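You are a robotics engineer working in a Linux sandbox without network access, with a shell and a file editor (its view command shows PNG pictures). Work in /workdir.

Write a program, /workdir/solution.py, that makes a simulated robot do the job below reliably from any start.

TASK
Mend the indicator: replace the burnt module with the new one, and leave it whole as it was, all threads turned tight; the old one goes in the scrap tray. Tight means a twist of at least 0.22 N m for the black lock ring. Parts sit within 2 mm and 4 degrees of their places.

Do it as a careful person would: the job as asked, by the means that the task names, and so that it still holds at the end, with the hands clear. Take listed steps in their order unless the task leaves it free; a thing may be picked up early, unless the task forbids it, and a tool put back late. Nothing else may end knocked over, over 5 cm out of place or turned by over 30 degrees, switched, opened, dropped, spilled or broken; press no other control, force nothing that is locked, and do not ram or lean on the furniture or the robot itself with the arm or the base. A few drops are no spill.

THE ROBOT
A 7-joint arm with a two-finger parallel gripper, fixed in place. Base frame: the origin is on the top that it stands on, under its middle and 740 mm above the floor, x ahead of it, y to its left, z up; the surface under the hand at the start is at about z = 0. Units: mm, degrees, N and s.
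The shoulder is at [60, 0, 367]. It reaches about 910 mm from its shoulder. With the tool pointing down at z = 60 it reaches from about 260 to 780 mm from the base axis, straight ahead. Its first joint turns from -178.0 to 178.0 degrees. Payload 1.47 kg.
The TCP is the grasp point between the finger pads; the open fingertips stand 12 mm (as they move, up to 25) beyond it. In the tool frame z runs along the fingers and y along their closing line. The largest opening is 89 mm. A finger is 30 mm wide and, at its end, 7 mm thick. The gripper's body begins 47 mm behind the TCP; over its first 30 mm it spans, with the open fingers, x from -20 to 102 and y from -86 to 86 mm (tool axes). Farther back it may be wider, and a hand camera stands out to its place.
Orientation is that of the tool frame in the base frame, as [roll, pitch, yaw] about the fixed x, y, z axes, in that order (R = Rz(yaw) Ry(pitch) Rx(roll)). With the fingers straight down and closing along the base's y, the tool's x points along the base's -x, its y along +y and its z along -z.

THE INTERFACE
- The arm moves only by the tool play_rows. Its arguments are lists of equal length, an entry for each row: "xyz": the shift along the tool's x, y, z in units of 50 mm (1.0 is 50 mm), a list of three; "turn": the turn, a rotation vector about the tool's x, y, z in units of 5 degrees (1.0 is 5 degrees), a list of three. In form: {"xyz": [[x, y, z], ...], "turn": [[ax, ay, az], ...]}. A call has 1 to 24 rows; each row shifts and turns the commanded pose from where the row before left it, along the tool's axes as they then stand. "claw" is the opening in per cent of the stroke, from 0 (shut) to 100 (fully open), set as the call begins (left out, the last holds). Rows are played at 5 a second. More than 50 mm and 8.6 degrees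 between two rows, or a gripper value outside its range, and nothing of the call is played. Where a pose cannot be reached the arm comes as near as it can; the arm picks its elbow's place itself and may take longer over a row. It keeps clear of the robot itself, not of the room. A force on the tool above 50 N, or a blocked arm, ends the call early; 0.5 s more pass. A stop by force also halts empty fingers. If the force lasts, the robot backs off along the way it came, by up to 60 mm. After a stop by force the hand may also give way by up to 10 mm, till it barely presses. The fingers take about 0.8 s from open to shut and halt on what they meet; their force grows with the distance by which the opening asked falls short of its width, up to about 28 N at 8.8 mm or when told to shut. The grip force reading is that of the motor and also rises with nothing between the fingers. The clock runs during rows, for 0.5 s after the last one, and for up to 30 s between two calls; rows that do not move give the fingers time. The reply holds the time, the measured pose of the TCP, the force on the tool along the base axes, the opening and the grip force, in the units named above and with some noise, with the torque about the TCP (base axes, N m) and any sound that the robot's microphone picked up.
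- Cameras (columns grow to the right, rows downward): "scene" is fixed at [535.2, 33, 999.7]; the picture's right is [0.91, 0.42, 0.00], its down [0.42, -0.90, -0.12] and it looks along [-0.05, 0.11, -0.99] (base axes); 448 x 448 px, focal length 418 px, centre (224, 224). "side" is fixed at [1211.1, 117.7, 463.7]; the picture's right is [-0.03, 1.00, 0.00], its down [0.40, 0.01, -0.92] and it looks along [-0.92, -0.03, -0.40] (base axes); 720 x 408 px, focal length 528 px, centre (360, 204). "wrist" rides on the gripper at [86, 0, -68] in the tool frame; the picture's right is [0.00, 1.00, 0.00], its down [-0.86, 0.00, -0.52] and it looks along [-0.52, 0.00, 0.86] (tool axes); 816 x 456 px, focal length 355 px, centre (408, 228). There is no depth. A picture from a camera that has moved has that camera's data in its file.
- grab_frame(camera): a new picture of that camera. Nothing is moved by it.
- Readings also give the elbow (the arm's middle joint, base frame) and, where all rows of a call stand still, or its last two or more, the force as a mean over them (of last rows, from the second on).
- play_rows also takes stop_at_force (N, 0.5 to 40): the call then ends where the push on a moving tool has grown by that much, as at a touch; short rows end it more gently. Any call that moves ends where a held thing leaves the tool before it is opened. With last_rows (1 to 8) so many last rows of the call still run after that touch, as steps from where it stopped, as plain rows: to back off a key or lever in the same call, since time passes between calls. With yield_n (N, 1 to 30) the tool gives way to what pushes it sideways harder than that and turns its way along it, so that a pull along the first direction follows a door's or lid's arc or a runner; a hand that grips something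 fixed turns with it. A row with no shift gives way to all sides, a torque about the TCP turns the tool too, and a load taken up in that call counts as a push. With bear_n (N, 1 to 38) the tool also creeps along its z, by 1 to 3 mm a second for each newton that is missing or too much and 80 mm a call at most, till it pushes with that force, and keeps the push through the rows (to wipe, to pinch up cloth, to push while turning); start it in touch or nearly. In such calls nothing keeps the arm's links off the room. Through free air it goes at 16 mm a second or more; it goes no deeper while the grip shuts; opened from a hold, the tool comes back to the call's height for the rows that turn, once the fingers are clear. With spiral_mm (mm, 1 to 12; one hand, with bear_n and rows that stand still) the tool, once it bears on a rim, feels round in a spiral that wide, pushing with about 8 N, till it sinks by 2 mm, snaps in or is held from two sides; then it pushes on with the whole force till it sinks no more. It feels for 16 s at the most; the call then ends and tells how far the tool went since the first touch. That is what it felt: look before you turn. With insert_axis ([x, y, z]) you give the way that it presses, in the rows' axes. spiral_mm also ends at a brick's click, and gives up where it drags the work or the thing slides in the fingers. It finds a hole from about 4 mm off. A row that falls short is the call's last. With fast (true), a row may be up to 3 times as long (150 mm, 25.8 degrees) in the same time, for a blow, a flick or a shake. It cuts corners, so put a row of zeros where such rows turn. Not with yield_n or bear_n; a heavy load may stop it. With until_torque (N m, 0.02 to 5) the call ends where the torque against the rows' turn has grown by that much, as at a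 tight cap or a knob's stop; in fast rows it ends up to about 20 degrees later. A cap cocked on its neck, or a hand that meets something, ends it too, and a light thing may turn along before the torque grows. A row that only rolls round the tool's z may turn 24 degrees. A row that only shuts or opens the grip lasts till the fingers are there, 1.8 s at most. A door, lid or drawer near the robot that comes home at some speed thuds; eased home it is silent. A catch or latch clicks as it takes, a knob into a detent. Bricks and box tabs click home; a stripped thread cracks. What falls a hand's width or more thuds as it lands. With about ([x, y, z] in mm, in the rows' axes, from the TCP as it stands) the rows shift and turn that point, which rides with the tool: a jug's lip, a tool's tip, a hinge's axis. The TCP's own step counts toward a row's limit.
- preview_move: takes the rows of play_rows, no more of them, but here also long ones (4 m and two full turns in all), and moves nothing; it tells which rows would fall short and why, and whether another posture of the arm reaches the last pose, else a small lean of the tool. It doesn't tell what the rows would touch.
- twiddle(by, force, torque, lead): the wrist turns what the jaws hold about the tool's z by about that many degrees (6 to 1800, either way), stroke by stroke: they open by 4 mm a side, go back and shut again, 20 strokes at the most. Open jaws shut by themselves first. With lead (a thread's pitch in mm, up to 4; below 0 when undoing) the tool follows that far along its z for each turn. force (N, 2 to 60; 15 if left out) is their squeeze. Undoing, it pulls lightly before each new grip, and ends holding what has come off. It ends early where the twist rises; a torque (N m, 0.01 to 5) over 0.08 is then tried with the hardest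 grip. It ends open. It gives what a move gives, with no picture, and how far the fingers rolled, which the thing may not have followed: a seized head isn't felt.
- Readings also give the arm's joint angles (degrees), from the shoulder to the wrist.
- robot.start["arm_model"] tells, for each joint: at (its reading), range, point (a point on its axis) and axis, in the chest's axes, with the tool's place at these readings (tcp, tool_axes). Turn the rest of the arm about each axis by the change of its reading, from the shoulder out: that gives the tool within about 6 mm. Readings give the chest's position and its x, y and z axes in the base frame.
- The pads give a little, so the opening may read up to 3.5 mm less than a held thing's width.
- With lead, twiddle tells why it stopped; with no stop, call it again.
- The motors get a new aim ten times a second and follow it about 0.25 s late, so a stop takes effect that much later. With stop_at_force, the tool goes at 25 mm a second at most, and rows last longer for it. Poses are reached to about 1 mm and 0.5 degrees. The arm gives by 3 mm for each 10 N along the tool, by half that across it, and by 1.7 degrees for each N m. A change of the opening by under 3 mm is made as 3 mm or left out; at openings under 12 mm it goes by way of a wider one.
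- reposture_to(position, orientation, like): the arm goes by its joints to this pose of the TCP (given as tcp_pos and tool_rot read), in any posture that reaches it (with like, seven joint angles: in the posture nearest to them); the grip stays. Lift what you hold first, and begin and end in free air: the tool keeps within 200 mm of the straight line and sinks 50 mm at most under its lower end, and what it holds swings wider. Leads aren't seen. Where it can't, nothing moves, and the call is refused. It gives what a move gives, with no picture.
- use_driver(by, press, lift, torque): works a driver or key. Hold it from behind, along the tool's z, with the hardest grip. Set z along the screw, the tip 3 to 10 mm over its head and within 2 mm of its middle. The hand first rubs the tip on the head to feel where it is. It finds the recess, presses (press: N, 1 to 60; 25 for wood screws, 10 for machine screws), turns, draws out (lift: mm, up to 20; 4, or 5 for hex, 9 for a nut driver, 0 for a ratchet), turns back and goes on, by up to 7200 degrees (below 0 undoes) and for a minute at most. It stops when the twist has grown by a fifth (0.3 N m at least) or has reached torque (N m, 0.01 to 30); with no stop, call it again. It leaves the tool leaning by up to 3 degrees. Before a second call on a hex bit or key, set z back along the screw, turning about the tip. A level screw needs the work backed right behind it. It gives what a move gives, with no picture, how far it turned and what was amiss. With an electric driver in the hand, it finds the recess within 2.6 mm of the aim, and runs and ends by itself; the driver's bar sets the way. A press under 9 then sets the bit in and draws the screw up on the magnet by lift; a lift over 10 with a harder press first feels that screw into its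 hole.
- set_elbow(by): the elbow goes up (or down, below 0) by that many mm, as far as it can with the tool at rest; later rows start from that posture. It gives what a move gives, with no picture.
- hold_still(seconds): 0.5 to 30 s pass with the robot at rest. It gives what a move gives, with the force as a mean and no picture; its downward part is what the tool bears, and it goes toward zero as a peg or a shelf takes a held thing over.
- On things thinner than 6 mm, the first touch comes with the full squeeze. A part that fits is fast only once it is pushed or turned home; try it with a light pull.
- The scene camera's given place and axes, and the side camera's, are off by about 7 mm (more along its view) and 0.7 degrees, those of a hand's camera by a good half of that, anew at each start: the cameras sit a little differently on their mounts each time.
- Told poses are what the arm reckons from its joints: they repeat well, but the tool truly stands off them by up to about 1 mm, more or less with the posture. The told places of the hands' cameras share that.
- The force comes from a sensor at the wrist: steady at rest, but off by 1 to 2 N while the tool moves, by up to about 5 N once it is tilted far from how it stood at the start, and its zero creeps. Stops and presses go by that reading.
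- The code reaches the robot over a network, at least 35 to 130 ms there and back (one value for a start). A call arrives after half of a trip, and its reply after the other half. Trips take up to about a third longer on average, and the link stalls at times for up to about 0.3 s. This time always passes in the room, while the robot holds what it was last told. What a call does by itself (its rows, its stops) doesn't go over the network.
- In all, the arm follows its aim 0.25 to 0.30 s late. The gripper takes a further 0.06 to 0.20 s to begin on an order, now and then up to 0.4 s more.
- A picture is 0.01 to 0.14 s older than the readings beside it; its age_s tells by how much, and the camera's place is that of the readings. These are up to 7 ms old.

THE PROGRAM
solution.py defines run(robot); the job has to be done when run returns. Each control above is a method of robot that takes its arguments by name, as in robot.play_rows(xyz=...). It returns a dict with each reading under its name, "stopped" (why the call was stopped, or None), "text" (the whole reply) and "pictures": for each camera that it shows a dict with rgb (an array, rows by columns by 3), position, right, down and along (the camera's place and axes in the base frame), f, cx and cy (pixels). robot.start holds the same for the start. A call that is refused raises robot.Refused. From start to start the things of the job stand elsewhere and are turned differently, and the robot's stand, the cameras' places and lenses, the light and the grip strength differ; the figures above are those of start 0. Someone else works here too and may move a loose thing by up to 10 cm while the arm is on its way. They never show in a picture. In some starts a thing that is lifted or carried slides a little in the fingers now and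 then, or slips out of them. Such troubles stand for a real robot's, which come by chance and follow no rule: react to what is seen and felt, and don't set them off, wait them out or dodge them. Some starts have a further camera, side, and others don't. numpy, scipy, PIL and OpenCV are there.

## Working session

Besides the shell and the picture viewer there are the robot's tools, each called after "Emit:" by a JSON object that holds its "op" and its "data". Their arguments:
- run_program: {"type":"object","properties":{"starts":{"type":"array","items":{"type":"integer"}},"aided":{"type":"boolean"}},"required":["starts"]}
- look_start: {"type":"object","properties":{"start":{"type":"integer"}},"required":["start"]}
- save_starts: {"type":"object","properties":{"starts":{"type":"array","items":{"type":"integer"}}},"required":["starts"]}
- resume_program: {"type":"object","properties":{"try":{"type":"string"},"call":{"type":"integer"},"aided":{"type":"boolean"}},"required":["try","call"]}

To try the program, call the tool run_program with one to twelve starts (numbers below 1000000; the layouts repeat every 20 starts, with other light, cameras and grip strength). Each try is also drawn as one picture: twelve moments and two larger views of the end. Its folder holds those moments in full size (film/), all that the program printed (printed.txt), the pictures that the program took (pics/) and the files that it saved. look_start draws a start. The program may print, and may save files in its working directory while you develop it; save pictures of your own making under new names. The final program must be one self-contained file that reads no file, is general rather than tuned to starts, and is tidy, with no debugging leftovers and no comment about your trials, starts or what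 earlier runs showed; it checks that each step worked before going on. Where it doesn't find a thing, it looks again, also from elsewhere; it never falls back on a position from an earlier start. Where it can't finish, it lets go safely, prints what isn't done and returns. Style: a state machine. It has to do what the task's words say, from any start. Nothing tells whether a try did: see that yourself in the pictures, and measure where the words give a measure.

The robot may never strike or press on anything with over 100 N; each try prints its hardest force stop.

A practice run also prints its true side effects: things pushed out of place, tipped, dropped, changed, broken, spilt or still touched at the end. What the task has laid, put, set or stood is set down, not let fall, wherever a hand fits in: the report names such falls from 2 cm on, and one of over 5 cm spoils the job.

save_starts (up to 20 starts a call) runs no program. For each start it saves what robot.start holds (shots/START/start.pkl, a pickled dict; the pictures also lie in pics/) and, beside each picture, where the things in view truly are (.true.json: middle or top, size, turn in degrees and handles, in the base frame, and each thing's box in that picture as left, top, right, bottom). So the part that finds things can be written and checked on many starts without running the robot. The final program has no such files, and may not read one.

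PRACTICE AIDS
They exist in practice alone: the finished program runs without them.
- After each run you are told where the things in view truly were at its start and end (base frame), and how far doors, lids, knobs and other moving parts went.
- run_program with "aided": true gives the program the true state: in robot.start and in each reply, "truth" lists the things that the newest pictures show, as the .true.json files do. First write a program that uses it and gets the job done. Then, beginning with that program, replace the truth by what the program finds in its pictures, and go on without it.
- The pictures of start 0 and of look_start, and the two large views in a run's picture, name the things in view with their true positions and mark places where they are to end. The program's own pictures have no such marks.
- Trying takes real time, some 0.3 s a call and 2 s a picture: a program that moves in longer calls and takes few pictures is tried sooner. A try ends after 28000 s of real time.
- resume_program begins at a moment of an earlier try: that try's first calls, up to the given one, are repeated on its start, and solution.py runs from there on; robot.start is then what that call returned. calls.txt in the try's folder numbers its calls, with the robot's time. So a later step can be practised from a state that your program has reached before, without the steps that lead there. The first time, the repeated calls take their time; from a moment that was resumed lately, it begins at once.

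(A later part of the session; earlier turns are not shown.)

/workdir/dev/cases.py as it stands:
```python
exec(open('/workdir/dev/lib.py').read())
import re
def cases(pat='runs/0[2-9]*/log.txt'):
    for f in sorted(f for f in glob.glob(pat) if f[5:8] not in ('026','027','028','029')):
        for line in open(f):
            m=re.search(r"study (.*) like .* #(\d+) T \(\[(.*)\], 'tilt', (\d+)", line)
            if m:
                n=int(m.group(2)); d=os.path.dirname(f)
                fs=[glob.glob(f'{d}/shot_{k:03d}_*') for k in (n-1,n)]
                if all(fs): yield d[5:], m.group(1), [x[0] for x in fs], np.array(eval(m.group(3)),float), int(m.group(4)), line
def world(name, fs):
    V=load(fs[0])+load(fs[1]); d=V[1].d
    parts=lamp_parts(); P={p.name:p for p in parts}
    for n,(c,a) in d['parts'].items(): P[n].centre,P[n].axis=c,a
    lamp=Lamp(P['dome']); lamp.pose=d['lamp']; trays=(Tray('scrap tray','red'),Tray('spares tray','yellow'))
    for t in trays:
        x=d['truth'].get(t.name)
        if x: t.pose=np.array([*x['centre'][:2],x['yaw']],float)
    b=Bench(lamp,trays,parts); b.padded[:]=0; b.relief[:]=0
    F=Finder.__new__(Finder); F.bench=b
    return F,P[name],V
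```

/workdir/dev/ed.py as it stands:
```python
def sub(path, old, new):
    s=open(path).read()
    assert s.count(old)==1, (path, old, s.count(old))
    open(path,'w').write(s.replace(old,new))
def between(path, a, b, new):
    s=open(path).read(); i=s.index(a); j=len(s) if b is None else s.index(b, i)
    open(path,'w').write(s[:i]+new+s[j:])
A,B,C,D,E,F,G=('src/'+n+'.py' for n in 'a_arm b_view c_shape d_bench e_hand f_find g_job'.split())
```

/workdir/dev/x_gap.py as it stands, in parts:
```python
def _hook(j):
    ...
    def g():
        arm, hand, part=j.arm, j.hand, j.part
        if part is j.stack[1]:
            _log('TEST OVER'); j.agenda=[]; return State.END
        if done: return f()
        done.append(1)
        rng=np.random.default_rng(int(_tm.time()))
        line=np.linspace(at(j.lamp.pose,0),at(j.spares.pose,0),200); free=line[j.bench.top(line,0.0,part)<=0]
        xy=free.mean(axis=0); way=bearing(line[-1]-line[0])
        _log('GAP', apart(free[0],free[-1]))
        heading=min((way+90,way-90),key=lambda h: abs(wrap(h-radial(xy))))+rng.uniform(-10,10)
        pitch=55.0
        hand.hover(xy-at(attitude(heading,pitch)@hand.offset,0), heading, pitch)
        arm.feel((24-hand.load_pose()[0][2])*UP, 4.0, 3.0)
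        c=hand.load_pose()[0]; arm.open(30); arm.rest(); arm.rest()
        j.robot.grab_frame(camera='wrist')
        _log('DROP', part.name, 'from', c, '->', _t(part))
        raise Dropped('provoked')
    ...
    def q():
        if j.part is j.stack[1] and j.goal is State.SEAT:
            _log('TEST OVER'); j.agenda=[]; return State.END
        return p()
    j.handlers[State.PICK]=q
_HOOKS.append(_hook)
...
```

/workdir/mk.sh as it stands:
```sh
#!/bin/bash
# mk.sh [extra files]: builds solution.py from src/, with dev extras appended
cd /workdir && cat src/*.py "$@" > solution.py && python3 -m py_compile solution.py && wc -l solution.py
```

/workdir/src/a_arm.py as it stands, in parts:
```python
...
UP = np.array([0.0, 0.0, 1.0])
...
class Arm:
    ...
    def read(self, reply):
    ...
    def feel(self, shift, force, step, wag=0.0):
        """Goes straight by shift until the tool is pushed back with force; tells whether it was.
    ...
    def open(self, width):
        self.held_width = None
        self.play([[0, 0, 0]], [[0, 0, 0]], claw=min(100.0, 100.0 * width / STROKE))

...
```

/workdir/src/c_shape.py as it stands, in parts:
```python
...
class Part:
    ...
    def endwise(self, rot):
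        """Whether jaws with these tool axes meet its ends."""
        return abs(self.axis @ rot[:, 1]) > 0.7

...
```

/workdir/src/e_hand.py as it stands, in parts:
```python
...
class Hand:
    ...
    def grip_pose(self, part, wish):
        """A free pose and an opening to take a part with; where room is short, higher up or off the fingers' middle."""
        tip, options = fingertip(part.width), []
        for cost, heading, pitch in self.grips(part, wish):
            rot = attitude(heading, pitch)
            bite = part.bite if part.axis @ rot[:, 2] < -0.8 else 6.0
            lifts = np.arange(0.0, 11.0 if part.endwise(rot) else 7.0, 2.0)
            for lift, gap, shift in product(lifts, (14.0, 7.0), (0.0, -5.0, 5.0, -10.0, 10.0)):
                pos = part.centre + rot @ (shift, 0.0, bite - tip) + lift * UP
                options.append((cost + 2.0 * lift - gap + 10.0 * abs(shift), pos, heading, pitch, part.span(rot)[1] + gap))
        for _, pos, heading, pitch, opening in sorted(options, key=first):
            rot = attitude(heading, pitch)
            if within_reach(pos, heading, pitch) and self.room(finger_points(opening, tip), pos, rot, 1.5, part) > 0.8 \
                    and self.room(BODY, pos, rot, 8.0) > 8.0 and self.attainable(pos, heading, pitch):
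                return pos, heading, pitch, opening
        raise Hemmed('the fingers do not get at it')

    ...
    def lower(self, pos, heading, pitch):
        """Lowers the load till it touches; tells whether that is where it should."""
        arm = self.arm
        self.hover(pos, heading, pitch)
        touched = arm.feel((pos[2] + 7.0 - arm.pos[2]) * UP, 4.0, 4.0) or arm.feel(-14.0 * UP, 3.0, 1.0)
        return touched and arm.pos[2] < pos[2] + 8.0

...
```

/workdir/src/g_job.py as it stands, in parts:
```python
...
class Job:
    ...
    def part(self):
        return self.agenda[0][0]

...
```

```bash
cd /workdir && for s in 310 210 230; do echo == $s; sed -n '/GAP/,$p' runs/041_start$s/log.txt | grep -v "^ *[0-9.]* \(LOCATE\|PICK\|PARK\|SEAT\)" | cut -c1-250; done
```

```text
== 310
 318.1 GAP 32.162619910362345
 342.6   feel -219.5 False [576.6 -33.1  39.9] p 55.0 [-1.0, -1.5, -0.8] foot 18.6
 345.7 DROP new module from [585.79 -15.07  25.57] -> ([589.0, -7.0, 7.0], 'tilt', 0, 'yaw', -133.0)
 345.7 !! seat: provoked
 362.8   unfold [-123.  -42.  129.  129.   59.   37.  -41.] -> [  2. -14.   0. 129.   0.  64.   0.]
 370.7   study new module like 0.21/0.84 n4 raw [588.38  -6.93   6.48] tilt 0.0 -> [588.38  -6.93   6.48] #31 T ([589.0, -7.0, 7.0], 'tilt', 0, 'yaw', -133.0)
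 370.7   grip new module (array([587.76,  -6.76,  38.09]), np.float64(-15.751886321763557), -10, np.float64(36.2)) 
 379.0   feel -43.2 False [588.3  -6.4  38.2] p -9.9 [0.6, 0.1, -0.2] 
 386.8 !! pick: the fingers shut at 0 mm
 397.6   study new module like 0.84/0.84 n4 raw [588.83  -6.23   7.26] tilt 0.0 -> [588.83  -6.23   7.26] #33 T ([589.0, -6.0, 7.0], 'tilt', 0, 'yaw', -133.0)
 397.6   grip new module (array([588.21,  -6.05,  38.09]), np.float64(-15.675060985845223), -10, np.float64(36.2)) 
 405.5   feel -43.1 False [588.5  -6.   38.8] p -10.0 [0.4, 0.1, -0.5] 
 408.1 !! pick: the fingers shut at 0 mm
 418.7   study new module like 0.86/0.86 n4 raw [588.09  -5.82   6.74] tilt 0.0 -> [588.09  -5.82   6.74] #35 T ([588.0, -6.0, 7.0], 'tilt', 0, 'yaw', -133.0)
 418.7   grip new module (array([587.47,  -5.65,  38.09]), np.float64(-15.631585065555072), -10, np.float64(36.2)) 
 426.9   feel -42.0 False [588.4  -6.3  39.1] p -9.9 [0.2, 0.2, -0.1] 
 430.7 !! pick: the fingers shut at 0 mm
 441.3   study new module like 0.84/0.84 n4 raw [588.54  -5.04   7.32] tilt 0.0 -> [588.54  -5.04   7.32] #37 T ([588.0, -4.0, 7.0], 'tilt', 0, 'yaw', -133.0)
 441.3   grip new module (array([587.92,  -4.87,  38.09]), np.float64(-15.54703955543227), -10, np.float64(36.2)) 
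 449.4   feel -43.0 False [588.3  -4.4  39.7] p -10.2 [0.3, 0.0, 0.0] 
 455.2 !! pick: the fingers shut at 0 mm
 465.9   study new module like 0.19/0.87 n4 raw [585.93 -12.47   6.92] tilt 0.0 -> [585.93 -12.47   6.92] #39 T ([586.0, -12.0, 7.0], 'tilt', 0, 'yaw', -124.0)
 465.9   grip new module (array([585.31, -12.29,  38.09]), np.float64(-16.358445735449777), -10, np.float64(36.2)) 
 474.2   feel -42.6 False [585.2 -11.6  40.1] p -10.1 [0.6, 0.1, -0.1] 
 479.2 !! pick: the fingers shut at 0 mm
 489.9   study new module like 0.86/0.86 n4 raw [586.13 -11.37   6.93] tilt 0.0 -> [586.13 -11.37   6.93] #41 T ([586.0, -11.0, 7.0], 'tilt', 0, 'yaw', -123.0)
 489.9   grip new module (array([585.51, -11.19,  38.09]), np.float64(-16.237891467827158), -10, np.float64(36.2)) 
 498.6   feel -42.5 False [586.1 -10.5  39.4] p -10.1 [0.5, 0.0, -0.2] 
 503.5 !! pick: the fingers shut at 0 mm
 514.1   study new module like 0.28/0.86 n4 raw [584.58  -7.1    6.9 ] tilt 0.0 -> [584.58  -7.1    6.9 ] #43 T ([585.0, -7.0, 7.0], 'tilt', 0, 'yaw', -126.0)
 514.1   grip new module (array([583.93,  -7.1 ,  38.09]), np.float64(-0.7762174050117555), -10, np.float64(36.2)) 
 522.1   feel -42.5 False [583.4  -7.8  39.5] p -9.8 [0.4, 0.1, 0.2] 
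 527.4   hold new module [584.59  -6.6    7.  ] d [0. 0. 0.] tcp [584.1  -6.7  37.3] h -1.0 p -10.3 w 21.7 #44 T ([585.0, -6.0, 7.0], 'tilt', 0, 'yaw', -126.0)
 532.0   load [659.97  70.02  61.7 ] moved [0. 0. 0.] lean -10.3>-10.3 w 21.7 #45 T ([660.0, 71.0, 62.0], 'tilt', 0, 'yaw', -118.0)
 535.3   feel -47.7 False [659.2  69.5  44.5] p -10.1 [0.7, 0.1, -0.2] foot 7.2
 537.8   feel -14.0 True [659.8  69.8  37.2] p -10.1 [0.5, 0.0, 0.3] foot -0.1
 550.1   study new module like 0.84/0.84 n4 raw [660.27  69.8    6.81] tilt 0.0 -> [660.27  69.8    6.81] #47 T ([660.0, 70.0, 7.0], 'tilt', 0, 'yaw', -118.0)
 550.1 !! the new module has to be taken again
 550.1   grip new module (array([660.28,  69.8 ,  31.6 ]), np.float64(6.654425046006596), 0, np.float64(36.2)) 
 557.0   feel -45.9 False [660.4  70.2  33.7] p -0.1 [0.1, -0.1, 0.0] 
 560.3   hold new module [660.26  69.98   7.  ] d [ 0.  0. -0.] tcp [660.3  69.9  31.7] h 6.7 p -0.1 w 21.7 #48 T ([660.0, 70.0, 7.0], 'tilt', 0, 'yaw', -118.0)
 565.6   load [499.86  19.44  66.5 ] moved [0. 0. 0.] lean -0.1>-0.1 w 21.7 #49 T ([500.0, 20.0, 66.0], 'tilt', 0, 'yaw', -122.0)
 569.4   feel -13.8 True [500.5  19.3  75.8] p -0.0 [0.2, 0.3, 0.5] foot 44.1 off [ 0.53 -0.05]
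 583.2   study new module like 0.94/0.94 n4 raw [499.34  19.12  50.96] tilt 2.3 -> [499.34  19.12  50.96] #51 T ([500.0, 19.0, 51.0], 'tilt', 0, 'yaw', -122.0)
 591.6   study reflector like 0.85/0.85 n4 raw [500.63 -79.78  11.79] tilt 0.0 -> [500.63 -79.78  11.79] #53 T ([501.0, -80.0, 12.0], 'tilt', 0, 'yaw', -165.0)
 591.6 TEST OVER
 591.6 !! not done: the lock ring is not seen to be home and tight
 591.6 end; setbacks 8 cpu 24
== 210
 320.1 GAP 32.209013082346694
 345.0   feel -220.1 False [578.5 -31.   40.2] p 54.8 [0.3, 0.5, -0.7] foot 19.3
 348.3 DROP new module from [587.   -13.35  26.34] -> ([593.0, -3.0, 7.0], 'tilt', 0, 'yaw', -122.0)
 348.3 !! seat: provoked
 365.4   unfold [-35.  32.  33. 132. -40.  27.  29.] -> [  2. -14.   0. 129.  -0.  64.   0.]
 373.6   study new module like 0.02/0.78 n4 raw [593.06  -3.67   6.94] tilt 0.4 -> [593.06  -3.67   6.94] #31 T ([593.0, -3.0, 7.0], 'tilt', 0, 'yaw', -122.0)
 373.6   grip new module (array([587.73,  -2.21,  36.96]), np.float64(-15.396613602210769), -10, np.float64(36.2)) 
 383.4   feel -44.6 False [587.2  -2.   37.9] p -10.1 [0.8, 0.8, -0.5] 
 390.0   hold new module [593.14  -3.56   7.  ] d [ 0.  0. -0.] tcp [587.3  -2.   36.5] h -15.4 p -9.6 w 21.9 #32 T ([593.0, -3.0, 7.0], 'tilt', 0, 'yaw', -122.0)
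 394.6   load [659.75  70.51  62.01] moved [0. 0. 0.] lean -9.6>-9.6 w 21.9 #33 T ([660.0, 71.0, 62.0], 'tilt', 0, 'yaw', -100.0)
 397.9   feel -48.0 False [655.2  69.8  44. ] p -9.5 [0.1, -0.2, -0.7] foot 7.5
 400.5   feel -14.0 True [655.3  69.5  36.7] p -9.5 [0.2, -0.1, -0.1] foot 0.2
 413.1   study new module like 0.78/0.78 n4 raw [661.55  70.22   7.09] tilt 0.0 -> [661.55  70.22   7.09] #35 T ([661.0, 71.0, 7.0], 'tilt', 0, 'yaw', -100.0)
 413.1 !! the new module has to be taken again
 413.1   grip new module (array([661.55,  70.22,  31.6 ]), np.float64(6.654425046006596), 0, np.float64(36.2)) 
 420.2   feel -47.3 False [661.7  70.9  33. ] p 0.2 [0.5, 0.2, -0.4] 
 426.7   hold new module [661.48  70.87   7.  ] d [ 0.  0. -0.] tcp [661.3  70.8  31.1] h 6.5 p -0.0 w 21.9 #36 T ([661.0, 71.0, 7.0], 'tilt', 0, 'yaw', -100.0)
 432.0   load [500.4   19.27  67.3 ] moved [0. 0. 0.] lean 0.0>0.0 w 21.6 #37 T ([500.0, 20.0, 68.0], 'tilt', 0, 'yaw', -104.0)
 438.2   feel -14.2 True [500.5  19.3  74.9] p 0.2 [-0.2, 0.2, 1.0] foot 43.8 off [ 0.3 -0.1]
 451.3   study new module like 0.91/0.91 n4 raw [500.6   19.53  50.8 ] tilt 2.6 -> [500.6   19.53  50.8 ] #39 T ([501.0, 20.0, 51.0], 'tilt', 0, 'yaw', -104.0)
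 460.0   study reflector like 0.88/0.88 n4 raw [501.27 -79.36  12.98] tilt 0.0 -> [501.27 -79.36  12.98] #41 T ([501.0, -79.0, 12.0], 'tilt', 0, 'yaw', -165.0)
 460.0 TEST OVER
 460.0 !! not done: the lock ring is not seen to be home and tight
 460.0 end; setbacks 2 cpu 14
== 230
 326.1 GAP 32.15864726378968
 350.9   feel -220.6 True [578.8 -33.   46.4] p 54.8 [0.8, 1.4, 1.9] foot 25.1
 354.2 DROP new module from [586.89 -14.18  32.06] -> ([588.0, -4.0, 7.0], 'tilt', 0, 'yaw', -128.0)
 354.2 !! seat: provoked
 371.2   unfold [-30.  30.  28. 133. -34.  24.  24.] -> [  3. -14.  -0. 129.  -0.  64.   0.]
 379.5   study new module like 0.06/0.82 n4 raw [587.47  -4.17   7.03] tilt 0.0 -> [587.47  -4.17   7.03] #31 T ([588.0, -4.0, 7.0], 'tilt', 0, 'yaw', -128.0)
 379.5   grip new module (array([586.85,  -4.  ,  38.09]), np.float64(-15.45334144251547), -10, np.float64(36.2)) 
 388.0   feel -42.4 False [587.3  -4.   39.1] p -10.0 [-0.1, 0.3, 0.5] 
 394.0 !! pick: the fingers shut at 0 mm
 405.1   study new module like 0.82/0.82 n4 raw [587.44  -4.7    6.87] tilt 0.0 -> [587.44  -4.7    6.87] #33 T ([588.0, -5.0, 7.0], 'tilt', 0, 'yaw', -129.0)
 405.1   grip new module (array([586.81,  -4.53,  38.09]), np.float64(-15.510734932645077), -10, np.float64(36.2)) 
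 413.4   feel -42.3 False [587.7  -5.5  39.7] p -9.9 [0.3, 0.4, 1.1] 
 418.4 !! pick: the fingers shut at 0 mm
 429.3   study new module like 0.82/0.82 n4 raw [587.25  -4.39   6.91] tilt 0.0 -> [587.25  -4.39   6.91] #35 T ([588.0, -5.0, 7.0], 'tilt', 0, 'yaw', -131.0)
 429.3   grip new module (array([586.62,  -4.21,  38.09]), np.float64(-15.476913694268687), -10, np.float64(36.2)) 
 437.6   feel -43.4 False [586.9  -4.5  39.1] p -10.4 [0.2, 0.9, 0.9] 
 443.6 !! pick: the fingers shut at 0 mm
 454.6   study new module like 0.83/0.84 n4 raw [586.55  -4.91   6.79] tilt 0.0 -> [586.55  -4.91   6.79] #37 T ([587.0, -5.0, 7.0], 'tilt', 0, 'yaw', -132.0)
 454.6   grip new module (array([585.9 ,  -4.9 ,  36.09]), np.float64(-0.5337463628563274), -10, np.float64(36.2)) 
 463.0   feel -45.3 False [586.8  -4.7  37.3] p -10.1 [0.1, 0.5, 0.7] 
 467.5   hold new module [586.55  -4.7    7.  ] d [0. 0. 0.] tcp [586.2  -4.6  36.1] h -0.4 p -10.0 w 22.1 #38 T ([587.0, -4.0, 7.0], 'tilt', 0, 'yaw', -132.0)
 472.3   load [660.14  70.19  62.8 ] moved [0. 0. 0.] lean -10.0>-10.0 w 22.1 #39 T ([661.0, 70.0, 63.0], 'tilt', 0, 'yaw', -125.0)
 476.0   feel -48.8 False [660.6  70.3  43.1] p -10.0 [0.1, 0.6, 0.5] foot 7.0
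 478.5   feel -14.0 True [660.7  70.2  36.2] p -10.0 [-0.4, 0.8, 0.9] foot 0.1
 491.4   study new module like 0.81/0.81 n4 raw [661.16  70.18   6.81] tilt 0.0 -> [661.16  70.18   6.81] #41 T ([661.0, 70.0, 7.0], 'tilt', 0, 'yaw', -125.0)
 491.4 !! the new module has to be taken again
 491.4   grip new module (array([661.15,  70.17,  31.6 ]), np.float64(6.654425046006596), 0, np.float64(36.2)) 
 498.7   feel -47.0 False [661.2  70.2  33.2] p -0.5 [0.3, 0.5, 0.1] 
 502.1   hold new module [661.14  70.32   7.  ] d [0. 0. 0.] tcp [661.   70.3  32.1] h 6.5 p 0.2 w 22.1 #42 T ([661.0, 70.0, 7.0], 'tilt', 0, 'yaw', -125.0)
 507.3   load [499.85  19.    66.5 ] moved [0. 0. 0.] lean 0.2>0.2 w 22.1 #43 T ([500.0, 19.0, 67.0], 'tilt', 0, 'yaw', -129.0)
 514.8   feel -14.6 True [500.   19.4  76. ] p 0.6 [0.4, 0.4, -0.1] foot 43.9 off [ 0.32 -0.28]
 530.4   study new module like 0.91/0.91 n4 raw [500.11  19.18  50.85] tilt 1.8 -> [500.11  19.18  50.85] #45 T ([500.0, 19.0, 51.0], 'tilt', 0, 'yaw', -128.0)
 539.2   study reflector like 0.85/0.85 n4 raw [500.18 -79.07  11.92] tilt 0.0 -> [500.18 -79.07  11.92] #47 T ([501.0, -79.0, 12.0], 'tilt', 0, 'yaw', -165.0)
 539.2 TEST OVER
 539.2 !! not done: the lock ring is not seen to be home and tight
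 539.2 end; setbacks 5 cpu 17
```

```bash
cd /workdir && python3 - <<'E'
exec(open('dev/ed.py').read())
sub(E,"""            lifts = np.arange(0.0, 11.0 if part.endwise(rot) else 7.0, 2.0)
            for lift, gap, shift in product(lifts, (14.0, 7.0), (0.0, -5.0, 5.0, -10.0, 10.0)):
""","""            highest = 10.0 if part.endwise(rot) else min(6.0, bite + part.shape.height / 2 - 4.0)
            for lift, gap, shift in product(np.arange(0.0, highest + 0.1, 2.0), (14.0, 7.0), (0.0, -5.0, 5.0, -10.0, 10.0)):
""")
s=open('dev/x_gap.py').read()
s=s.replace("""        return p()
""","""        if j.part is j.new and not done:
            j.hand.grips=lambda part,wish: [(0,wish+90,-30),(0,wish-90,-30)]
            try: return p()
            finally: del j.hand.grips
        return p()
""").replace("arm.feel((24-","arm.feel((30-")
open('dev/x_gap.py','w').write(s)
E
./mk.sh dev/rec.py dev/x_gap.py
```

```text
1697 solution.py
```

Emit:
{"op": "run_program", "data": {"starts": [310,210,230,250], "aided": true}}

```text
start 310: the program ran to its end; ended at 749 s after 430 calls; force stops 0; side effects: none; picture: runs/042_start310/film.png
truly, at the start (base frame, mm): new module middle [652.0, -40.0, 11.0], turned 169.0 degrees; amber dome middle [500.0, 20.0, 65.0], turned 180.0 degrees; black lock ring middle [500.0, 20.0, 43.0], turned 180.0 degrees; scrap top [280.0, -70.0, 4.0], turned 180.0 degrees; spares tray middle [652.0, -40.0, 10.0], turned 169.0 degrees
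truly, at the end (base frame, mm): new module middle [500.0, 20.0, 51.0], turned -99.0 degrees; reflector cup middle [500.0, -80.0, 12.0], turned -165.0 degrees; white diffuser middle [400.0, 211.0, 8.0], turned 164.0 degrees; amber dome middle [620.0, 140.0, 21.0], turned 164.0 degrees; black lock ring middle [503.0, 150.0, 8.0], turned -2.0 degrees; burnt module middle [302.0, -67.0, 11.0], turned -170.0 degrees; scrap top [280.0, -70.0, 4.0], turned 180.0 degrees; spares tray middle [653.0, -40.0, 10.0], turned 169.0 degrees; leaflet middle [579.0, -278.0, 133.0], turned 178.0 degrees; scrap tray middle [280.0, -70.0, 10.0], turned 180.0 degrees
351 seat: provoked
518 the new module does not land where it should
530 the new module does not land where it should
555 the new module does not land where it should
562 park: it slipped out of the fingers
638 the new module has to be taken again
672 the new module does not land where it should
705 the new module has to be taken again
749 not done: the lock ring is not seen to be home and tight

start 210: the program ran to its end; ended at 520 s after 273 calls; force stops 0; side effects: none; picture: runs/042_start210/film.png
truly, at the start (base frame, mm): new module middle [652.0, -40.0, 11.0], turned 169.0 degrees; amber dome middle [500.0, 20.0, 65.0], turned 180.0 degrees; black lock ring middle [500.0, 20.0, 43.0], turned 180.0 degrees; scrap top [280.0, -70.0, 4.0], turned 180.0 degrees; leaflet middle [579.0, -278.0, 133.0], turned 178.0 degrees; scrap tray middle [280.0, -70.0, 10.0], turned 180.0 degrees; spares tray middle [652.0, -40.0, 10.0], turned 169.0 degrees
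truly, at the end (base frame, mm): 
356 seat: provoked
376 pick: the fingers do not get at it
393 pick: the fingers do not get at it
410 pick: the fingers do not get at it
427 pick: the fingers do not get at it
443 pick: the fingers do not get at it
460 pick: the fingers do not get at it
477 pick: the fingers do not get at it
493 pick: the fingers do not get at it
509 pick: the fingers do not get at it
520 not done: seat the new module
520 not done: seat the reflector
520 not done: seat the diffuser
520 not done: seat the dome
520 not done: seat the lock ring
520 not done: the lock ring is not seen to be home and tight

start 230: the program ran to its end; ended at 563 s after 314 calls; force stops 0; side effects: none; picture: runs/042_start230/film.png
truly, at the start (base frame, mm): new module middle [652.0, -40.0, 11.0], turned 169.0 degrees; amber dome middle [500.0, 20.0, 65.0], turned 180.0 degrees; black lock ring middle [500.0, 20.0, 43.0], turned 180.0 degrees; scrap top [280.0, -70.0, 4.0], turned 180.0 degrees; scrap tray middle [280.0, -70.0, 10.0], turned 180.0 degrees; spares tray middle [652.0, -40.0, 10.0], turned 169.0 degrees; leaflet middle [579.0, -278.0, 133.0], turned 178.0 degrees
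truly, at the end (base frame, mm): new module middle [500.0, 19.0, 51.0], turned -46.0 degrees; reflector cup middle [499.0, -80.0, 12.0], turned -165.0 degrees; white diffuser middle [400.0, 210.0, 8.0], turned 165.0 degrees; amber dome middle [619.0, 141.0, 21.0], turned 164.0 degrees; black lock ring middle [501.0, 150.0, 8.0], turned -4.0 degrees; burnt module middle [280.0, -70.0, 11.0], turned 128.0 degrees; scrap top [280.0, -70.0, 4.0], turned 180.0 degrees; spares tray middle [657.0, -41.0, 10.0], turned 169.0 degrees; leaflet middle [579.0, -278.0, 133.0], turned 178.0 degrees; scrap tray middle [280.0, -70.0, 10.0], turned 180.0 degrees
355 seat: provoked
410 the new module does not land where it should
434 the new module does not land where it should
436 park: it slipped out of the fingers
515 the new module has to be taken again
563 not done: the lock ring is not seen to be home and tight

start 250: the program ran to its end; ended at 599 s after 335 calls; force stops 0; side effects: none; picture: runs/042_start250/film.png
truly, at the start (base frame, mm): new module middle [652.0, -40.0, 11.0], turned 169.0 degrees; amber dome middle [500.0, 20.0, 65.0], turned 180.0 degrees; black lock ring middle [500.0, 20.0, 43.0], turned 180.0 degrees; scrap top [280.0, -70.0, 4.0], turned 180.0 degrees; scrap tray middle [280.0, -70.0, 10.0], turned 180.0 degrees; leaflet middle [579.0, -278.0, 133.0], turned 178.0 degrees
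truly, at the end (base frame, mm): new module middle [500.0, 19.0, 51.0], turned 11.0 degrees; reflector cup middle [500.0, -79.0, 12.0], turned -165.0 degrees; white diffuser middle [399.0, 221.0, 8.0], turned 164.0 degrees; amber dome middle [619.0, 140.0, 21.0], turned 164.0 degrees; black lock ring middle [499.0, 152.0, 8.0], turned -4.0 degrees; burnt module middle [281.0, -71.0, 11.0], turned 160.0 degrees; scrap top [280.0, -70.0, 4.0], turned 180.0 degrees; spares tray middle [656.0, -41.0, 10.0], turned 169.0 degrees; leaflet middle [579.0, -278.0, 133.0], turned 178.0 degrees; scrap tray middle [280.0, -70.0, 10.0], turned 180.0 degrees
359 seat: provoked
412 the new module does not land where it should
425 the new module does not land where it should
445 the new module does not land where it should
463 the new module does not land where it should
509 the new module has to be taken again
554 the new module has to be taken again
599 not done: the lock ring is not seen to be home and tight
```

```bash
cd /workdir && for s in 310 230 250; do echo == $s; sed -n '/GAP/,$p' runs/042_start$s/log.txt | grep -v "^ *[0-9.]* \(LOCATE\|PICK\|PARK\|SEAT\)" | sed 's/np.float64//g; s/array//' | cut -c1-210; done; echo == 210;  sed -n '/GAP/,$p' runs/042_start210/log.txt | head -9 | cut -c1-210
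```

```text
== 310
 319.6 GAP 32.17828147785617
 348.0   feel -221.9 True [569.5 -40.6  38.6] p 55.1 [-0.6, -1.5, -0.3] foot 25.3
 351.2 DROP new module from [582.97 -18.18  32.32] -> ([587.0, -25.0, 11.0], 'tilt', 90, 'yaw', 153.0)
 351.2 !! seat: provoked
 371.0   study new module like 0.23/0.58 n45 raw [586.84 -24.84  10.77] tilt 90.7 -> [586.84 -24.84  10.77] #31 T ([587.0, -25.0, 11.0], 'tilt', 90, 'yaw', 153.0)
 380.9   study new module like 0.55/0.55 n45 raw [586.61 -24.88  10.62] tilt 90.8 -> [586.61 -24.88  10.62] #33 T ([587.0, -25.0, 11.0], 'tilt', 90, 'yaw', 153.0)
 391.3   study new module like 0.39/0.58 n45 raw [586.57 -24.75  10.49] tilt 90.9 -> [586.57 -24.75  10.49] #35 T ([587.0, -25.0, 11.0], 'tilt', 90, 'yaw', 153.0)
 401.4   study new module like 0.55/0.56 n45 raw [586.86 -24.65  10.98] tilt 90.7 -> [586.86 -24.65  10.98] #37 T ([587.0, -25.0, 11.0], 'tilt', 90, 'yaw', 153.0)
 477.4   grip new module (([579.15, -20.46,  39.2 ]), -28.555824602025453, 40, (22.0)) ends
 489.6   feel -43.3 False [578.5 -20.9  41.1] p 39.9 [0.0, -0.3, 0.9] 
 493.9   hold new module [586.88 -24.6   10.98] d [0. 0. 0.] tcp [579.  -20.3  38.8] h -28.3 p 40.1 w 14.1 #50 T ([587.0, -25.0, 11.0], 'tilt', 90, 'yaw', 152.0)
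 503.8   unfold [-37.  26.  37. 133. -33.  30.  24.] -> [  2. -14.   0. 129.   0.  64.  -0.]
 509.5   load [579.95 269.46  59.58] moved [-0.    0.    6.95] lean inf>inf w 14.1 #51 T ([580.0, 270.0, 67.0], 'tilt', 90, 'yaw', -1.0)
 515.1   feel -48.1 False [591.  269.2  52.2] p -0.1 [0.4, 0.0, 0.1] foot 11.2
 518.5   feel -14.0 False [591.1 269.2  38.1] p -0.1 [0.3, 0.0, 0.7] foot -2.9
 518.5 !! the new module does not land where it should
 523.2   load [479.74 281.04  65.96] moved [0. 0. 0.] lean inf>inf w 14.1 #52 T ([480.0, 281.0, 73.0], 'tilt', 90, 'yaw', 4.0)
 526.5   feel -47.8 False [491.6 282.1  51.5] p 0.1 [0.2, -0.2, -0.2] foot 10.5
 529.9   feel -14.0 False [491.  281.8  38.4] p 0.1 [0.3, -0.1, 0.0] foot -2.6
 529.9 !! the new module does not land where it should
 539.5   load [260.62 269.87 211.04] moved [0. 0. 0.] lean inf>inf w 14.1 #53 T ([260.0, 270.0, 218.0], 'tilt', 90, 'yaw', 25.0)
 551.5   feel -192.8 False [270.4 274.1  53.7] p -0.3 [0.4, -0.3, -0.1] foot 12.7
 554.9   feel -14.0 False [269.7 274.2  40.2] p -0.3 [0.2, -0.2, 0.0] foot -0.8
 554.9 !! the new module does not land where it should
 559.9   unfold [ 36.  23.  10. 151. -29.   8.  51.] -> [  3. -14.  -0. 129.  -0.  65.   0.]
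 562.5    STOP play_rows stopped in row 10: the held thing left the tool; the commanded pose is now the measured one [329.8, 110.7, 134.3] [0.3, -0.1, 0.1]
 562.5    SOUND heard thud
 562.5 !! park: it slipped out of the fingers
 573.6   study new module like 0.00/0.00 n45 raw [320.88 103.61   7.03] tilt 0.0 -> [320.88 103.61   7.03] #55 T None
 583.9   study new module like 0.94/0.94 n45 raw [404.83   2.58   6.55] tilt 180.0 -> [404.83   2.58   6.55] #57 T None
 583.9   grip new module (([408.23,   2.6 ,  29.86]), (0.42816552564638843), -10, (36.2)) 
 593.5   feel -51.2 False [408.7   2.3  31. ] p -10.1 [0.4, -0.2, -0.1] 
 599.9   hold new module [404.83   1.78   6.55] d [ 0.  0. -0.] tcp [407.9   1.8  30.3] h 0.3 p -10.1 w 21.7 #58 T ([405.0, 2.0, 7.0], 'tilt', 180, 'yaw', -74.0)
 607.4   load [300.29 109.26  69.49] moved [0. 0. 0.] lean 169.9>169.9 w 21.7 #59 T ([300.0, 110.0, 69.0], 'tilt', 116, 'yaw', -149.0)
 610.9   feel -48.2 False [291.5 127.3  34.1] p 55.2 [1.1, 0.0, 0.6] foot 14.4
 613.5   feel -14.0 True [291.2 127.9  26.7] p 55.1 [1.1, 0.3, 1.5] foot 7.0
 629.2   unfold [  30.   52.  -43.  102. -132.  -46.  140.] -> [  5. -14.  -2. 129.  -1.  65.   1.]
 637.6   study new module like 0.19/0.74 n45 raw [298.18 115.93  11.61] tilt 87.5 -> [298.18 115.93  11.61] #61 T ([299.0, 115.0, 11.0], 'tilt', 90, 'yaw', -153.0)
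 637.6 !! the new module has to be taken again
 637.6   grip new module (([301.29, 109.99,  30.02]), (-62.32225516752955), -20, (36.2)) 
 646.9   feel -52.4 False [301.1 109.8  32.1] p -20.0 [0.0, -0.5, -0.4] 
 651.2   hold new module [298.06 115.87  11.61] d [0. 0. 0.] tcp [300.8 110.6  29.6] h -62.4 p -19.9 w 22.0 #62 T ([299.0, 116.0, 11.0], 'tilt', 90, 'yaw', -153.0)
 660.7   load [359.4  309.57 172.05] moved [0. 0. 0.] lean 67.6>67.6 w 22.0 #63 T ([360.0, 310.0, 172.0], 'tilt', 16, 'yaw', -91.0)
 668.8   feel -148.6 False [345.4 305.7  58.7] p 54.5 [-0.5, -1.7, 0.2] foot 41.1
 672.2   feel -14.0 False [345.3 305.7  53.5] p 54.5 [-0.7, -1.5, 0.1] foot 35.9
 672.2 !! the new module does not land where it should
 682.8   load [420.33 120.01  71.46] moved [0. 0. 0.] lean 67.6>67.6 w 22.0 #64 T ([421.0, 120.0, 72.0], 'tilt', 15, 'yaw', -151.0)
 686.1   feel -47.9 False [408.3 130.8  33.3] p 54.9 [0.5, -0.6, 0.6] foot 15.9
 688.5   feel -14.0 True [408.7 130.5  27.1] p 54.9 [0.6, 0.0, 1.5] foot 9.7
 704.7   study new module like 0.84/0.84 n4 raw [418.16 121.15   7.04] tilt 0.0 -> [418.16 121.15   7.04] #66 T ([418.0, 122.0, 7.0], 'tilt', 0, 'yaw', -154.0)
 704.7 !! the new module has to be taken again
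 704.7   grip new module (([418.16, 121.15,  31.6 ]), (-41.56505117707799), 0, (36.2)) 
 711.8   feel -47.5 False [418.  120.9  32. ] p -0.0 [0.3, -0.4, 0.3] 
 714.0   hold new module [417.94 120.9    7.  ] d [ 0.  0. -0.] tcp [418.  120.9  32.1] h -41.5 p -0.0 w 22.0 #67 T ([418.0, 121.0, 7.0], 'tilt', 0, 'yaw', -154.0)
 719.1   load [500.36  19.05  66.4 ] moved [0. 0. 0.] lean 0.0>0.0 w 22.0 #68 T ([501.0, 19.0, 66.0], 'tilt', 0, 'yaw', -110.0)
 724.1   feel -14.1 True [500.8  19.   76.3] p -0.1 [0.1, -0.1, 0.3] foot 44.2 off [ 0.64 -0.36]
 739.2   study new module like 0.94/0.94 n4 raw [499.43  19.43  50.72] tilt 2.4 -> [499.43  19.43  50.72] #70 T ([500.0, 20.0, 51.0], 'tilt', 0, 'yaw', -99.0)
 749.0   study reflector like 0.85/0.85 n4 raw [500.31 -80.25  12.82] tilt 0.0 -> [500.31 -80.25  12.82] #72 T ([500.0, -80.0, 12.0], 'tilt', 0, 'yaw', -165.0)
 749.0 TEST OVER
 749.0 !! not done: the lock ring is not seen to be home and tight
 749.0 end; setbacks 8 cpu 38
== 230
 322.0 GAP 32.15772304848481
 351.2   feel -221.4 True [575.7 -40.2  39. ] p 55.0 [0.8, 1.1, 0.9] foot 25.8
 354.7 DROP new module from [583.8  -16.49  32.83] -> ([584.0, -18.0, 11.0], 'tilt', 90, 'yaw', 149.0)
 354.7 !! seat: provoked
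 375.3   study new module like 0.40/0.67 n45 raw [583.88 -17.29  11.05] tilt 90.7 -> [583.88 -17.29  11.05] #31 T ([584.0, -18.0, 11.0], 'tilt', 90, 'yaw', 149.0)
 375.3   grip new module (([585.59, -18.34,  37.18]), -31.801939103107898, -20, (22.0)) ends
 385.8   feel -48.9 False [585.8 -19.3  37.8] p -20.4 [0.1, 0.9, 1.8] 
 391.3   hold new module [565.72  -6.36  11.05] d [-17.95  11.27  -0.  ] tcp [585.6 -18.7  37.2] h -32.2 p -19.9 w 13.9 #32 T ([584.0, -18.0, 11.0], 'tilt', 90, 'yaw', 147.0)
 394.4   feel 11.0 False [586.1 -18.4  47.4] p -19.9 [0.1, 0.8, 1.6] foot 14.2
 400.5   load [570.58 279.96  54.79] moved [ 0.    0.   11.34] lean inf>inf w 13.9 #33 T ([591.0, 280.0, 73.0], 'tilt', 90, 'yaw', 178.0)
 406.1   feel -47.8 False [583.2 279.7  61.9] p -0.0 [0.3, 0.7, 0.2] foot 11.0
 409.5   feel -14.0 False [583.8 280.2  47.7] p -0.0 [0.4, 0.5, 0.0] foot -3.2
 409.5 !! the new module does not land where it should
 419.5   load [260.16 249.53 200.39] moved [0. 0. 0.] lean inf>inf w 13.9 #34 T ([273.0, 266.0, 219.0], 'tilt', 91, 'yaw', -128.0)
 430.3   feel -182.2 False [267.9 259.3  60.3] p 0.1 [0.2, 0.5, -0.8] foot 9.4
 433.8   feel -14.0 False [268.8 259.7  46.5] p 0.1 [0.4, 0.4, -0.1] foot -4.4
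 433.8 !! the new module does not land where it should
 435.5    STOP play_rows stopped in row 5: the held thing left the tool; the commanded pose is now the measured one [268.1, 259.7, 109.8] [0.3, 0.6, 0.1]
 435.5 !! park: it slipped out of the fingers
 452.3   study new module like 0.08/0.76 n45 raw [272.36 265.89  11.13] tilt 91.5 -> [272.36 265.89  11.13] #36 T ([273.0, 266.0, 11.0], 'tilt', 90, 'yaw', -128.0)
 452.3   grip new module (([280.09, 259.87,  34.11]), (-37.89380277646099), -30, (36.2)) 
 468.6   feel -48.5 False [280.  259.9  35.6] p -29.9 [0.0, 1.2, 2.5] 
 472.0   hold new module [271.63 264.94  11.13] d [0. 0. 0.] tcp [279.4 259.   34.3] h -37.6 p -29.9 w 21.6 #37 T ([272.0, 265.0, 11.0], 'tilt', 90, 'yaw', -128.0)
 484.2   load [470.21 290.04  70.03] moved [0. 0. 0.] lean 61.6>61.6 w 21.6 #38 T ([470.0, 290.0, 70.0], 'tilt', 5, 'yaw', -43.0)
 487.6   feel -47.8 False [451.8 277.6  32.8] p 55.1 [1.4, 1.1, -1.8] foot 14.0
 490.0   feel -14.0 True [452.5 277.7  26.8] p 55.1 [1.2, 0.8, -1.2] foot 8.0
 509.9   unfold [  40.   61.  -58.  104. -115.  -55.  130.] -> [  3. -14.  -0. 129.  -0.  64.  -0.]
 514.7   study new module like 0.84/0.84 n4 raw [470.76 290.19   7.2 ] tilt 0.0 -> [470.76 290.19   7.2 ] #40 T ([470.0, 290.0, 7.0], 'tilt', 0, 'yaw', -43.0)
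 514.7 !! the new module has to be taken again
 514.7   grip new module (([470.76, 290.2 ,  31.6 ]), (5.272421448598394), 0, (36.2)) 
 522.2   feel -47.0 False [470.9 290.1  33.5] p -0.1 [0.0, 0.6, -0.1] 
 528.9   hold new module [470.73 290.55   7.  ] d [ 0.  0. -0.] tcp [470.7 290.4  31.5] h 5.1 p 0.1 w 22.1 #41 T ([470.0, 290.0, 7.0], 'tilt', 0, 'yaw', -43.0)
 535.1   load [500.79  19.38  67.6 ] moved [0. 0. 0.] lean 0.1>0.1 w 22.1 #42 T ([501.0, 19.0, 68.0], 'tilt', 0, 'yaw', -46.0)
 541.3   feel -14.7 True [500.4  20.3  75.3] p 0.4 [0.2, 0.6, 0.3] foot 43.8 off [0.75 0.67]
 554.4   study new module like 0.92/0.92 n4 raw [499.37  19.49  50.85] tilt 1.6 -> [499.37  19.49  50.85] #44 T ([500.0, 19.0, 51.0], 'tilt', 0, 'yaw', -46.0)
 563.2   study reflector like 0.86/0.86 n4 raw [499.18 -79.79  12.64] tilt 0.0 -> [499.18 -79.79  12.64] #46 T ([499.0, -80.0, 12.0], 'tilt', 0, 'yaw', -165.0)
 563.2 TEST OVER
 563.2 !! not done: the lock ring is not seen to be home and tight
 563.2 end; setbacks 5 cpu 19
== 250
 325.2 GAP 32.27999962011741
 355.3   feel -238.1 False [574.5 -37.9  40. ] p 55.1 [0.3, 0.0, 0.3] foot 25.6
 358.6 DROP new module from [586.94 -14.86  32.62] -> ([587.0, -18.0, 11.0], 'tilt', 90, 'yaw', 154.0)
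 358.6 !! seat: provoked
 379.0   study new module like 0.19/0.68 n45 raw [587.26 -18.73  11.2 ] tilt 91.3 -> [587.26 -18.73  11.2 ] #31 T ([587.0, -18.0, 11.0], 'tilt', 90, 'yaw', 154.0)
 379.0   grip new module (([579.48, -14.68,  39.43]), -27.497034309429395, 40, (29.0)) ends
 389.4   feel -43.5 False [580.1 -14.6  40.8] p 40.3 [0.2, -0.1, -0.1] 
 395.1   hold new module [587.38 -18.5   11.2 ] d [0. 0. 0.] tcp [579.4 -14.4  39.4] h -27.5 p 40.3 w 14.0 #32 T ([587.0, -18.0, 11.0], 'tilt', 90, 'yaw', 153.0)
 402.4   load [580.63 270.21  58.38] moved [-0.   -0.    8.18] lean inf>inf w 14.0 #33 T ([580.0, 271.0, 66.0], 'tilt', 90, 'yaw', 178.0)
 408.2   feel -48.1 False [591.6 269.5  53.5] p -0.2 [0.0, 0.1, 0.5] foot 11.1
 411.6   feel -14.0 False [591.1 269.9  39.6] p -0.2 [0.0, -0.2, 0.2] foot -2.8
 411.6 !! the new module does not land where it should
 417.9   load [310.58 109.72  65.6 ] moved [0. 0. 0.] lean inf>inf w 14.0 #34 T ([310.0, 110.0, 74.0], 'tilt', 90, 'yaw', -144.0)
 421.3   feel -47.4 False [320.  116.   53.9] p 0.1 [0.2, -0.1, 0.0] foot 11.4
 424.8   feel -14.0 False [319.5 115.9  39.7] p 0.1 [0.3, 0.1, 0.2] foot -2.8
 424.8 !! the new module does not land where it should
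 430.3   load [259.74 239.63 209.78] moved [0. 0. 0.] lean inf>inf w 14.0 #35 T ([259.0, 240.0, 218.0], 'tilt', 90, 'yaw', -126.0)
 441.6   feel -191.6 False [267.7 249.4  53. ] p 0.2 [0.6, 0.4, 0.2] foot 10.5
 445.1   feel -14.0 False [267.1 249.3  39.2] p 0.2 [0.2, 0.4, 0.0] foot -3.3
 445.1 !! the new module does not land where it should
 455.8   load [480.5  279.88  65.84] moved [0. 0. 0.] lean inf>inf w 14.0 #36 T ([480.0, 281.0, 74.0], 'tilt', 90, 'yaw', -173.0)
 459.2   feel -47.6 False [492.2 281.2  53.4] p -0.2 [0.2, 0.2, 0.0] foot 11.0
 462.7   feel -14.0 False [492.2 280.8  39.7] p -0.2 [0.4, 0.3, 0.0] foot -2.7
 462.7 !! the new module does not land where it should
 468.2   load [339.92 300.12 212.87] moved [ 0.  -0.  -4.3] lean inf>inf w 14.0 #37 T ([339.0, 301.0, 217.0], 'tilt', 90, 'yaw', 160.0)
 480.4   feel -194.7 False [351.1 296.   48.2] p 0.1 [-0.4, 0.2, 0.0] foot 10.0
 483.6   feel -14.0 True [351.3 295.7  38.3] p 0.2 [-0.1, -0.1, 0.7] foot 0.1
 509.4   study new module like 0.26/0.70 n45 raw [342.62 299.21  10.87] tilt 91.4 -> [342.62 299.21  10.87] #39 T ([342.0, 300.0, 11.0], 'tilt', 90, 'yaw', 159.0)
 509.4 !! the new module has to be taken again
 509.4   grip new module (([337.72, 287.6 ,  31.89]), (67.11400942331291), 40, (36.2)) 
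 525.0   feel -50.6 False [337.5 287.8  32.6] p 39.8 [0.4, 0.1, 0.0] 
 527.4   hold new module [342.41 299.3   10.87] d [ 0.  0. -0.] tcp [337.5 287.7  32.4] h 67.1 p 39.8 w 21.6 #40 T ([342.0, 300.0, 11.0], 'tilt', 90, 'yaw', 159.0)
 534.8   load [399.78 129.58  65.28] moved [0. 0. 0.] lean -51.6>-51.6 w 21.6 #41 T ([399.0, 130.0, 65.0], 'tilt', 20, 'yaw', 56.0)
 538.3   feel -47.7 False [411.4 142.1  37. ] p -30.1 [-0.2, 0.3, 0.4] foot 10.8
 540.8   feel -14.0 True [411.2 141.4  29.3] p -30.1 [-0.1, 0.5, 0.2] foot 3.1
 553.9   study new module like 0.81/0.81 n4 raw [403.21 132.29   7.27] tilt 0.0 -> [403.21 132.29   7.27] #43 T ([402.0, 133.0, 7.0], 'tilt', 0, 'yaw', 56.0)
 553.9 !! the new module has to be taken again
 553.9   grip new module (([403.21, 132.29,  31.6 ]), (46.97493401088198), 0, (36.2)) 
 561.2   feel -47.5 False [403.5 132.4  32.5] p 0.2 [0.0, 0.4, 0.0] 
 563.6   hold new module [403.4  132.11   7.  ] d [ 0.  0. -0.] tcp [403.4 132.3  32.4] h 46.9 p -0.2 w 21.6 #44 T ([403.0, 132.0, 7.0], 'tilt', 0, 'yaw', 56.0)
 568.9   load [501.25  19.1   66.7 ] moved [0. 0. 0.] lean -0.2>-0.2 w 21.6 #45 T ([501.0, 20.0, 67.0], 'tilt', 0, 'yaw', 12.0)
 576.2   feel -14.7 True [500.8  19.7  76.3] p -0.1 [-0.4, 0.0, 0.5] foot 43.9 off [0.13 0.89]
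 589.3   study new module like 0.88/0.88 n4 raw [500.44  18.53  50.8 ] tilt 2.9 -> [500.44  18.53  50.8 ] #47 T ([500.0, 19.0, 51.0], 'tilt', 0, 'yaw', 11.0)
 599.2   study reflector like 0.84/0.84 n4 raw [500.68 -79.56  12.4 ] tilt 0.0 -> [500.68 -79.56  12.4 ] #49 T ([500.0, -79.0, 12.0], 'tilt', 0, 'yaw', -165.0)
 599.2 TEST OVER
 599.2 !! not done: the lock ring is not seen to be home and tight
 599.2 end; setbacks 7 cpu 20
== 210
 323.2 GAP 32.1944312301457
 352.8   feel -222.4 True [578.1 -36.2  38.8] p 55.2 [0.1, -0.1, 0.1] foot 25.9
 356.1 DROP new module from [586.56 -11.93  32.91] -> None
 356.1 !! seat: provoked
 356.1 LOCATE newmodule q [ -30.   50.    8.  107.   66.   55. -150.]
 376.5   study new module like 0.00/0.84 n45 raw [578.07 -33.99   6.46] tilt 179.6 -> [578.07 -33.99   6.46] #31 T None
 376.5 PICK newmodule q [-14.  35.  13. 115. -14.  31.  10.]
 376.5 !! pick: the fingers do not get at it
 376.5 LOCATE newmodule q [-14.  35.  13. 115. -14.  31.  10.]
```

```bash
cd /workdir && python3 - <<'E'
exec(open('dev/ed.py').read())
sub(E,"bite = part.bite if part.axis @ rot[:, 2] < -0.8 else 6.0","bite = part.bite if abs(part.axis @ rot[:, 2]) > 0.8 else 6.0")
sub(E,"or arm.feel(-14.0 * UP, 3.0, 1.0)","or arm.feel(-24.0 * UP, 3.0, 1.0)")
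E
for f in runs/03[018]_*/printed.txt runs/03[02]_*/printed.txt; do n=$(grep -c slipped $f); [ $n -gt 0 ] && echo $f $n $(grep -c . $f) "$(tail -1 $f)"; done | sort -u; ls -d runs/03[0128]_* | wc -l; cat dev/t_lie.py
```

```text
runs/030_start106/printed.txt 1 2 635 the indicator is mended
runs/030_start33/printed.txt 2 22 1523 not done: the lock ring is not seen to be home and tight
runs/030_start61/printed.txt 1 2 649 the indicator is mended
runs/030_start62/printed.txt 1 2 694 the indicator is mended
runs/030_start64/printed.txt 1 2 665 the indicator is mended
runs/031_start211/printed.txt 1 2 the indicator is mended
runs/031_start217/printed.txt 1 2 the indicator is mended
runs/032_start224/printed.txt 2 3 769 the indicator is mended
runs/032_start226/printed.txt 1 4 855 the indicator is mended
runs/038_start310/printed.txt 1 17 not done: the lock ring is not seen to be home and tight
48
exec(open('/workdir/dev/cases.py').read())
k=int(sys.argv[1]); seen=set(); i=0; res=[]
for run,name,fs,c,t,line in cases('runs/03[5-7]*/log.txt'):
    key=(run,name,tuple(c))
    if t<15 or key in seen: continue
    F,p,V=world(name,fs)
    if not all(v.sees(c) and v.scale(c)>1.6 for v in V) or p.centre is None: continue
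    seen.add(key); i+=1
    if i%2!=k: continue
    r=F.identify(p,V,c+(3,-4,0),UP); ok=np.linalg.norm(r[1]-c)<3 and abs(tilt(r[2])-t)<8; res.append(ok)
    if not ok or r[0]<.5: print(run,name,V[1].label[:3],'%.2f'%r[0],r[1]-c,'tilt %.0f true %d'%(tilt(r[2]),t),flush=True)
print(sum(res),'of',len(res))
```

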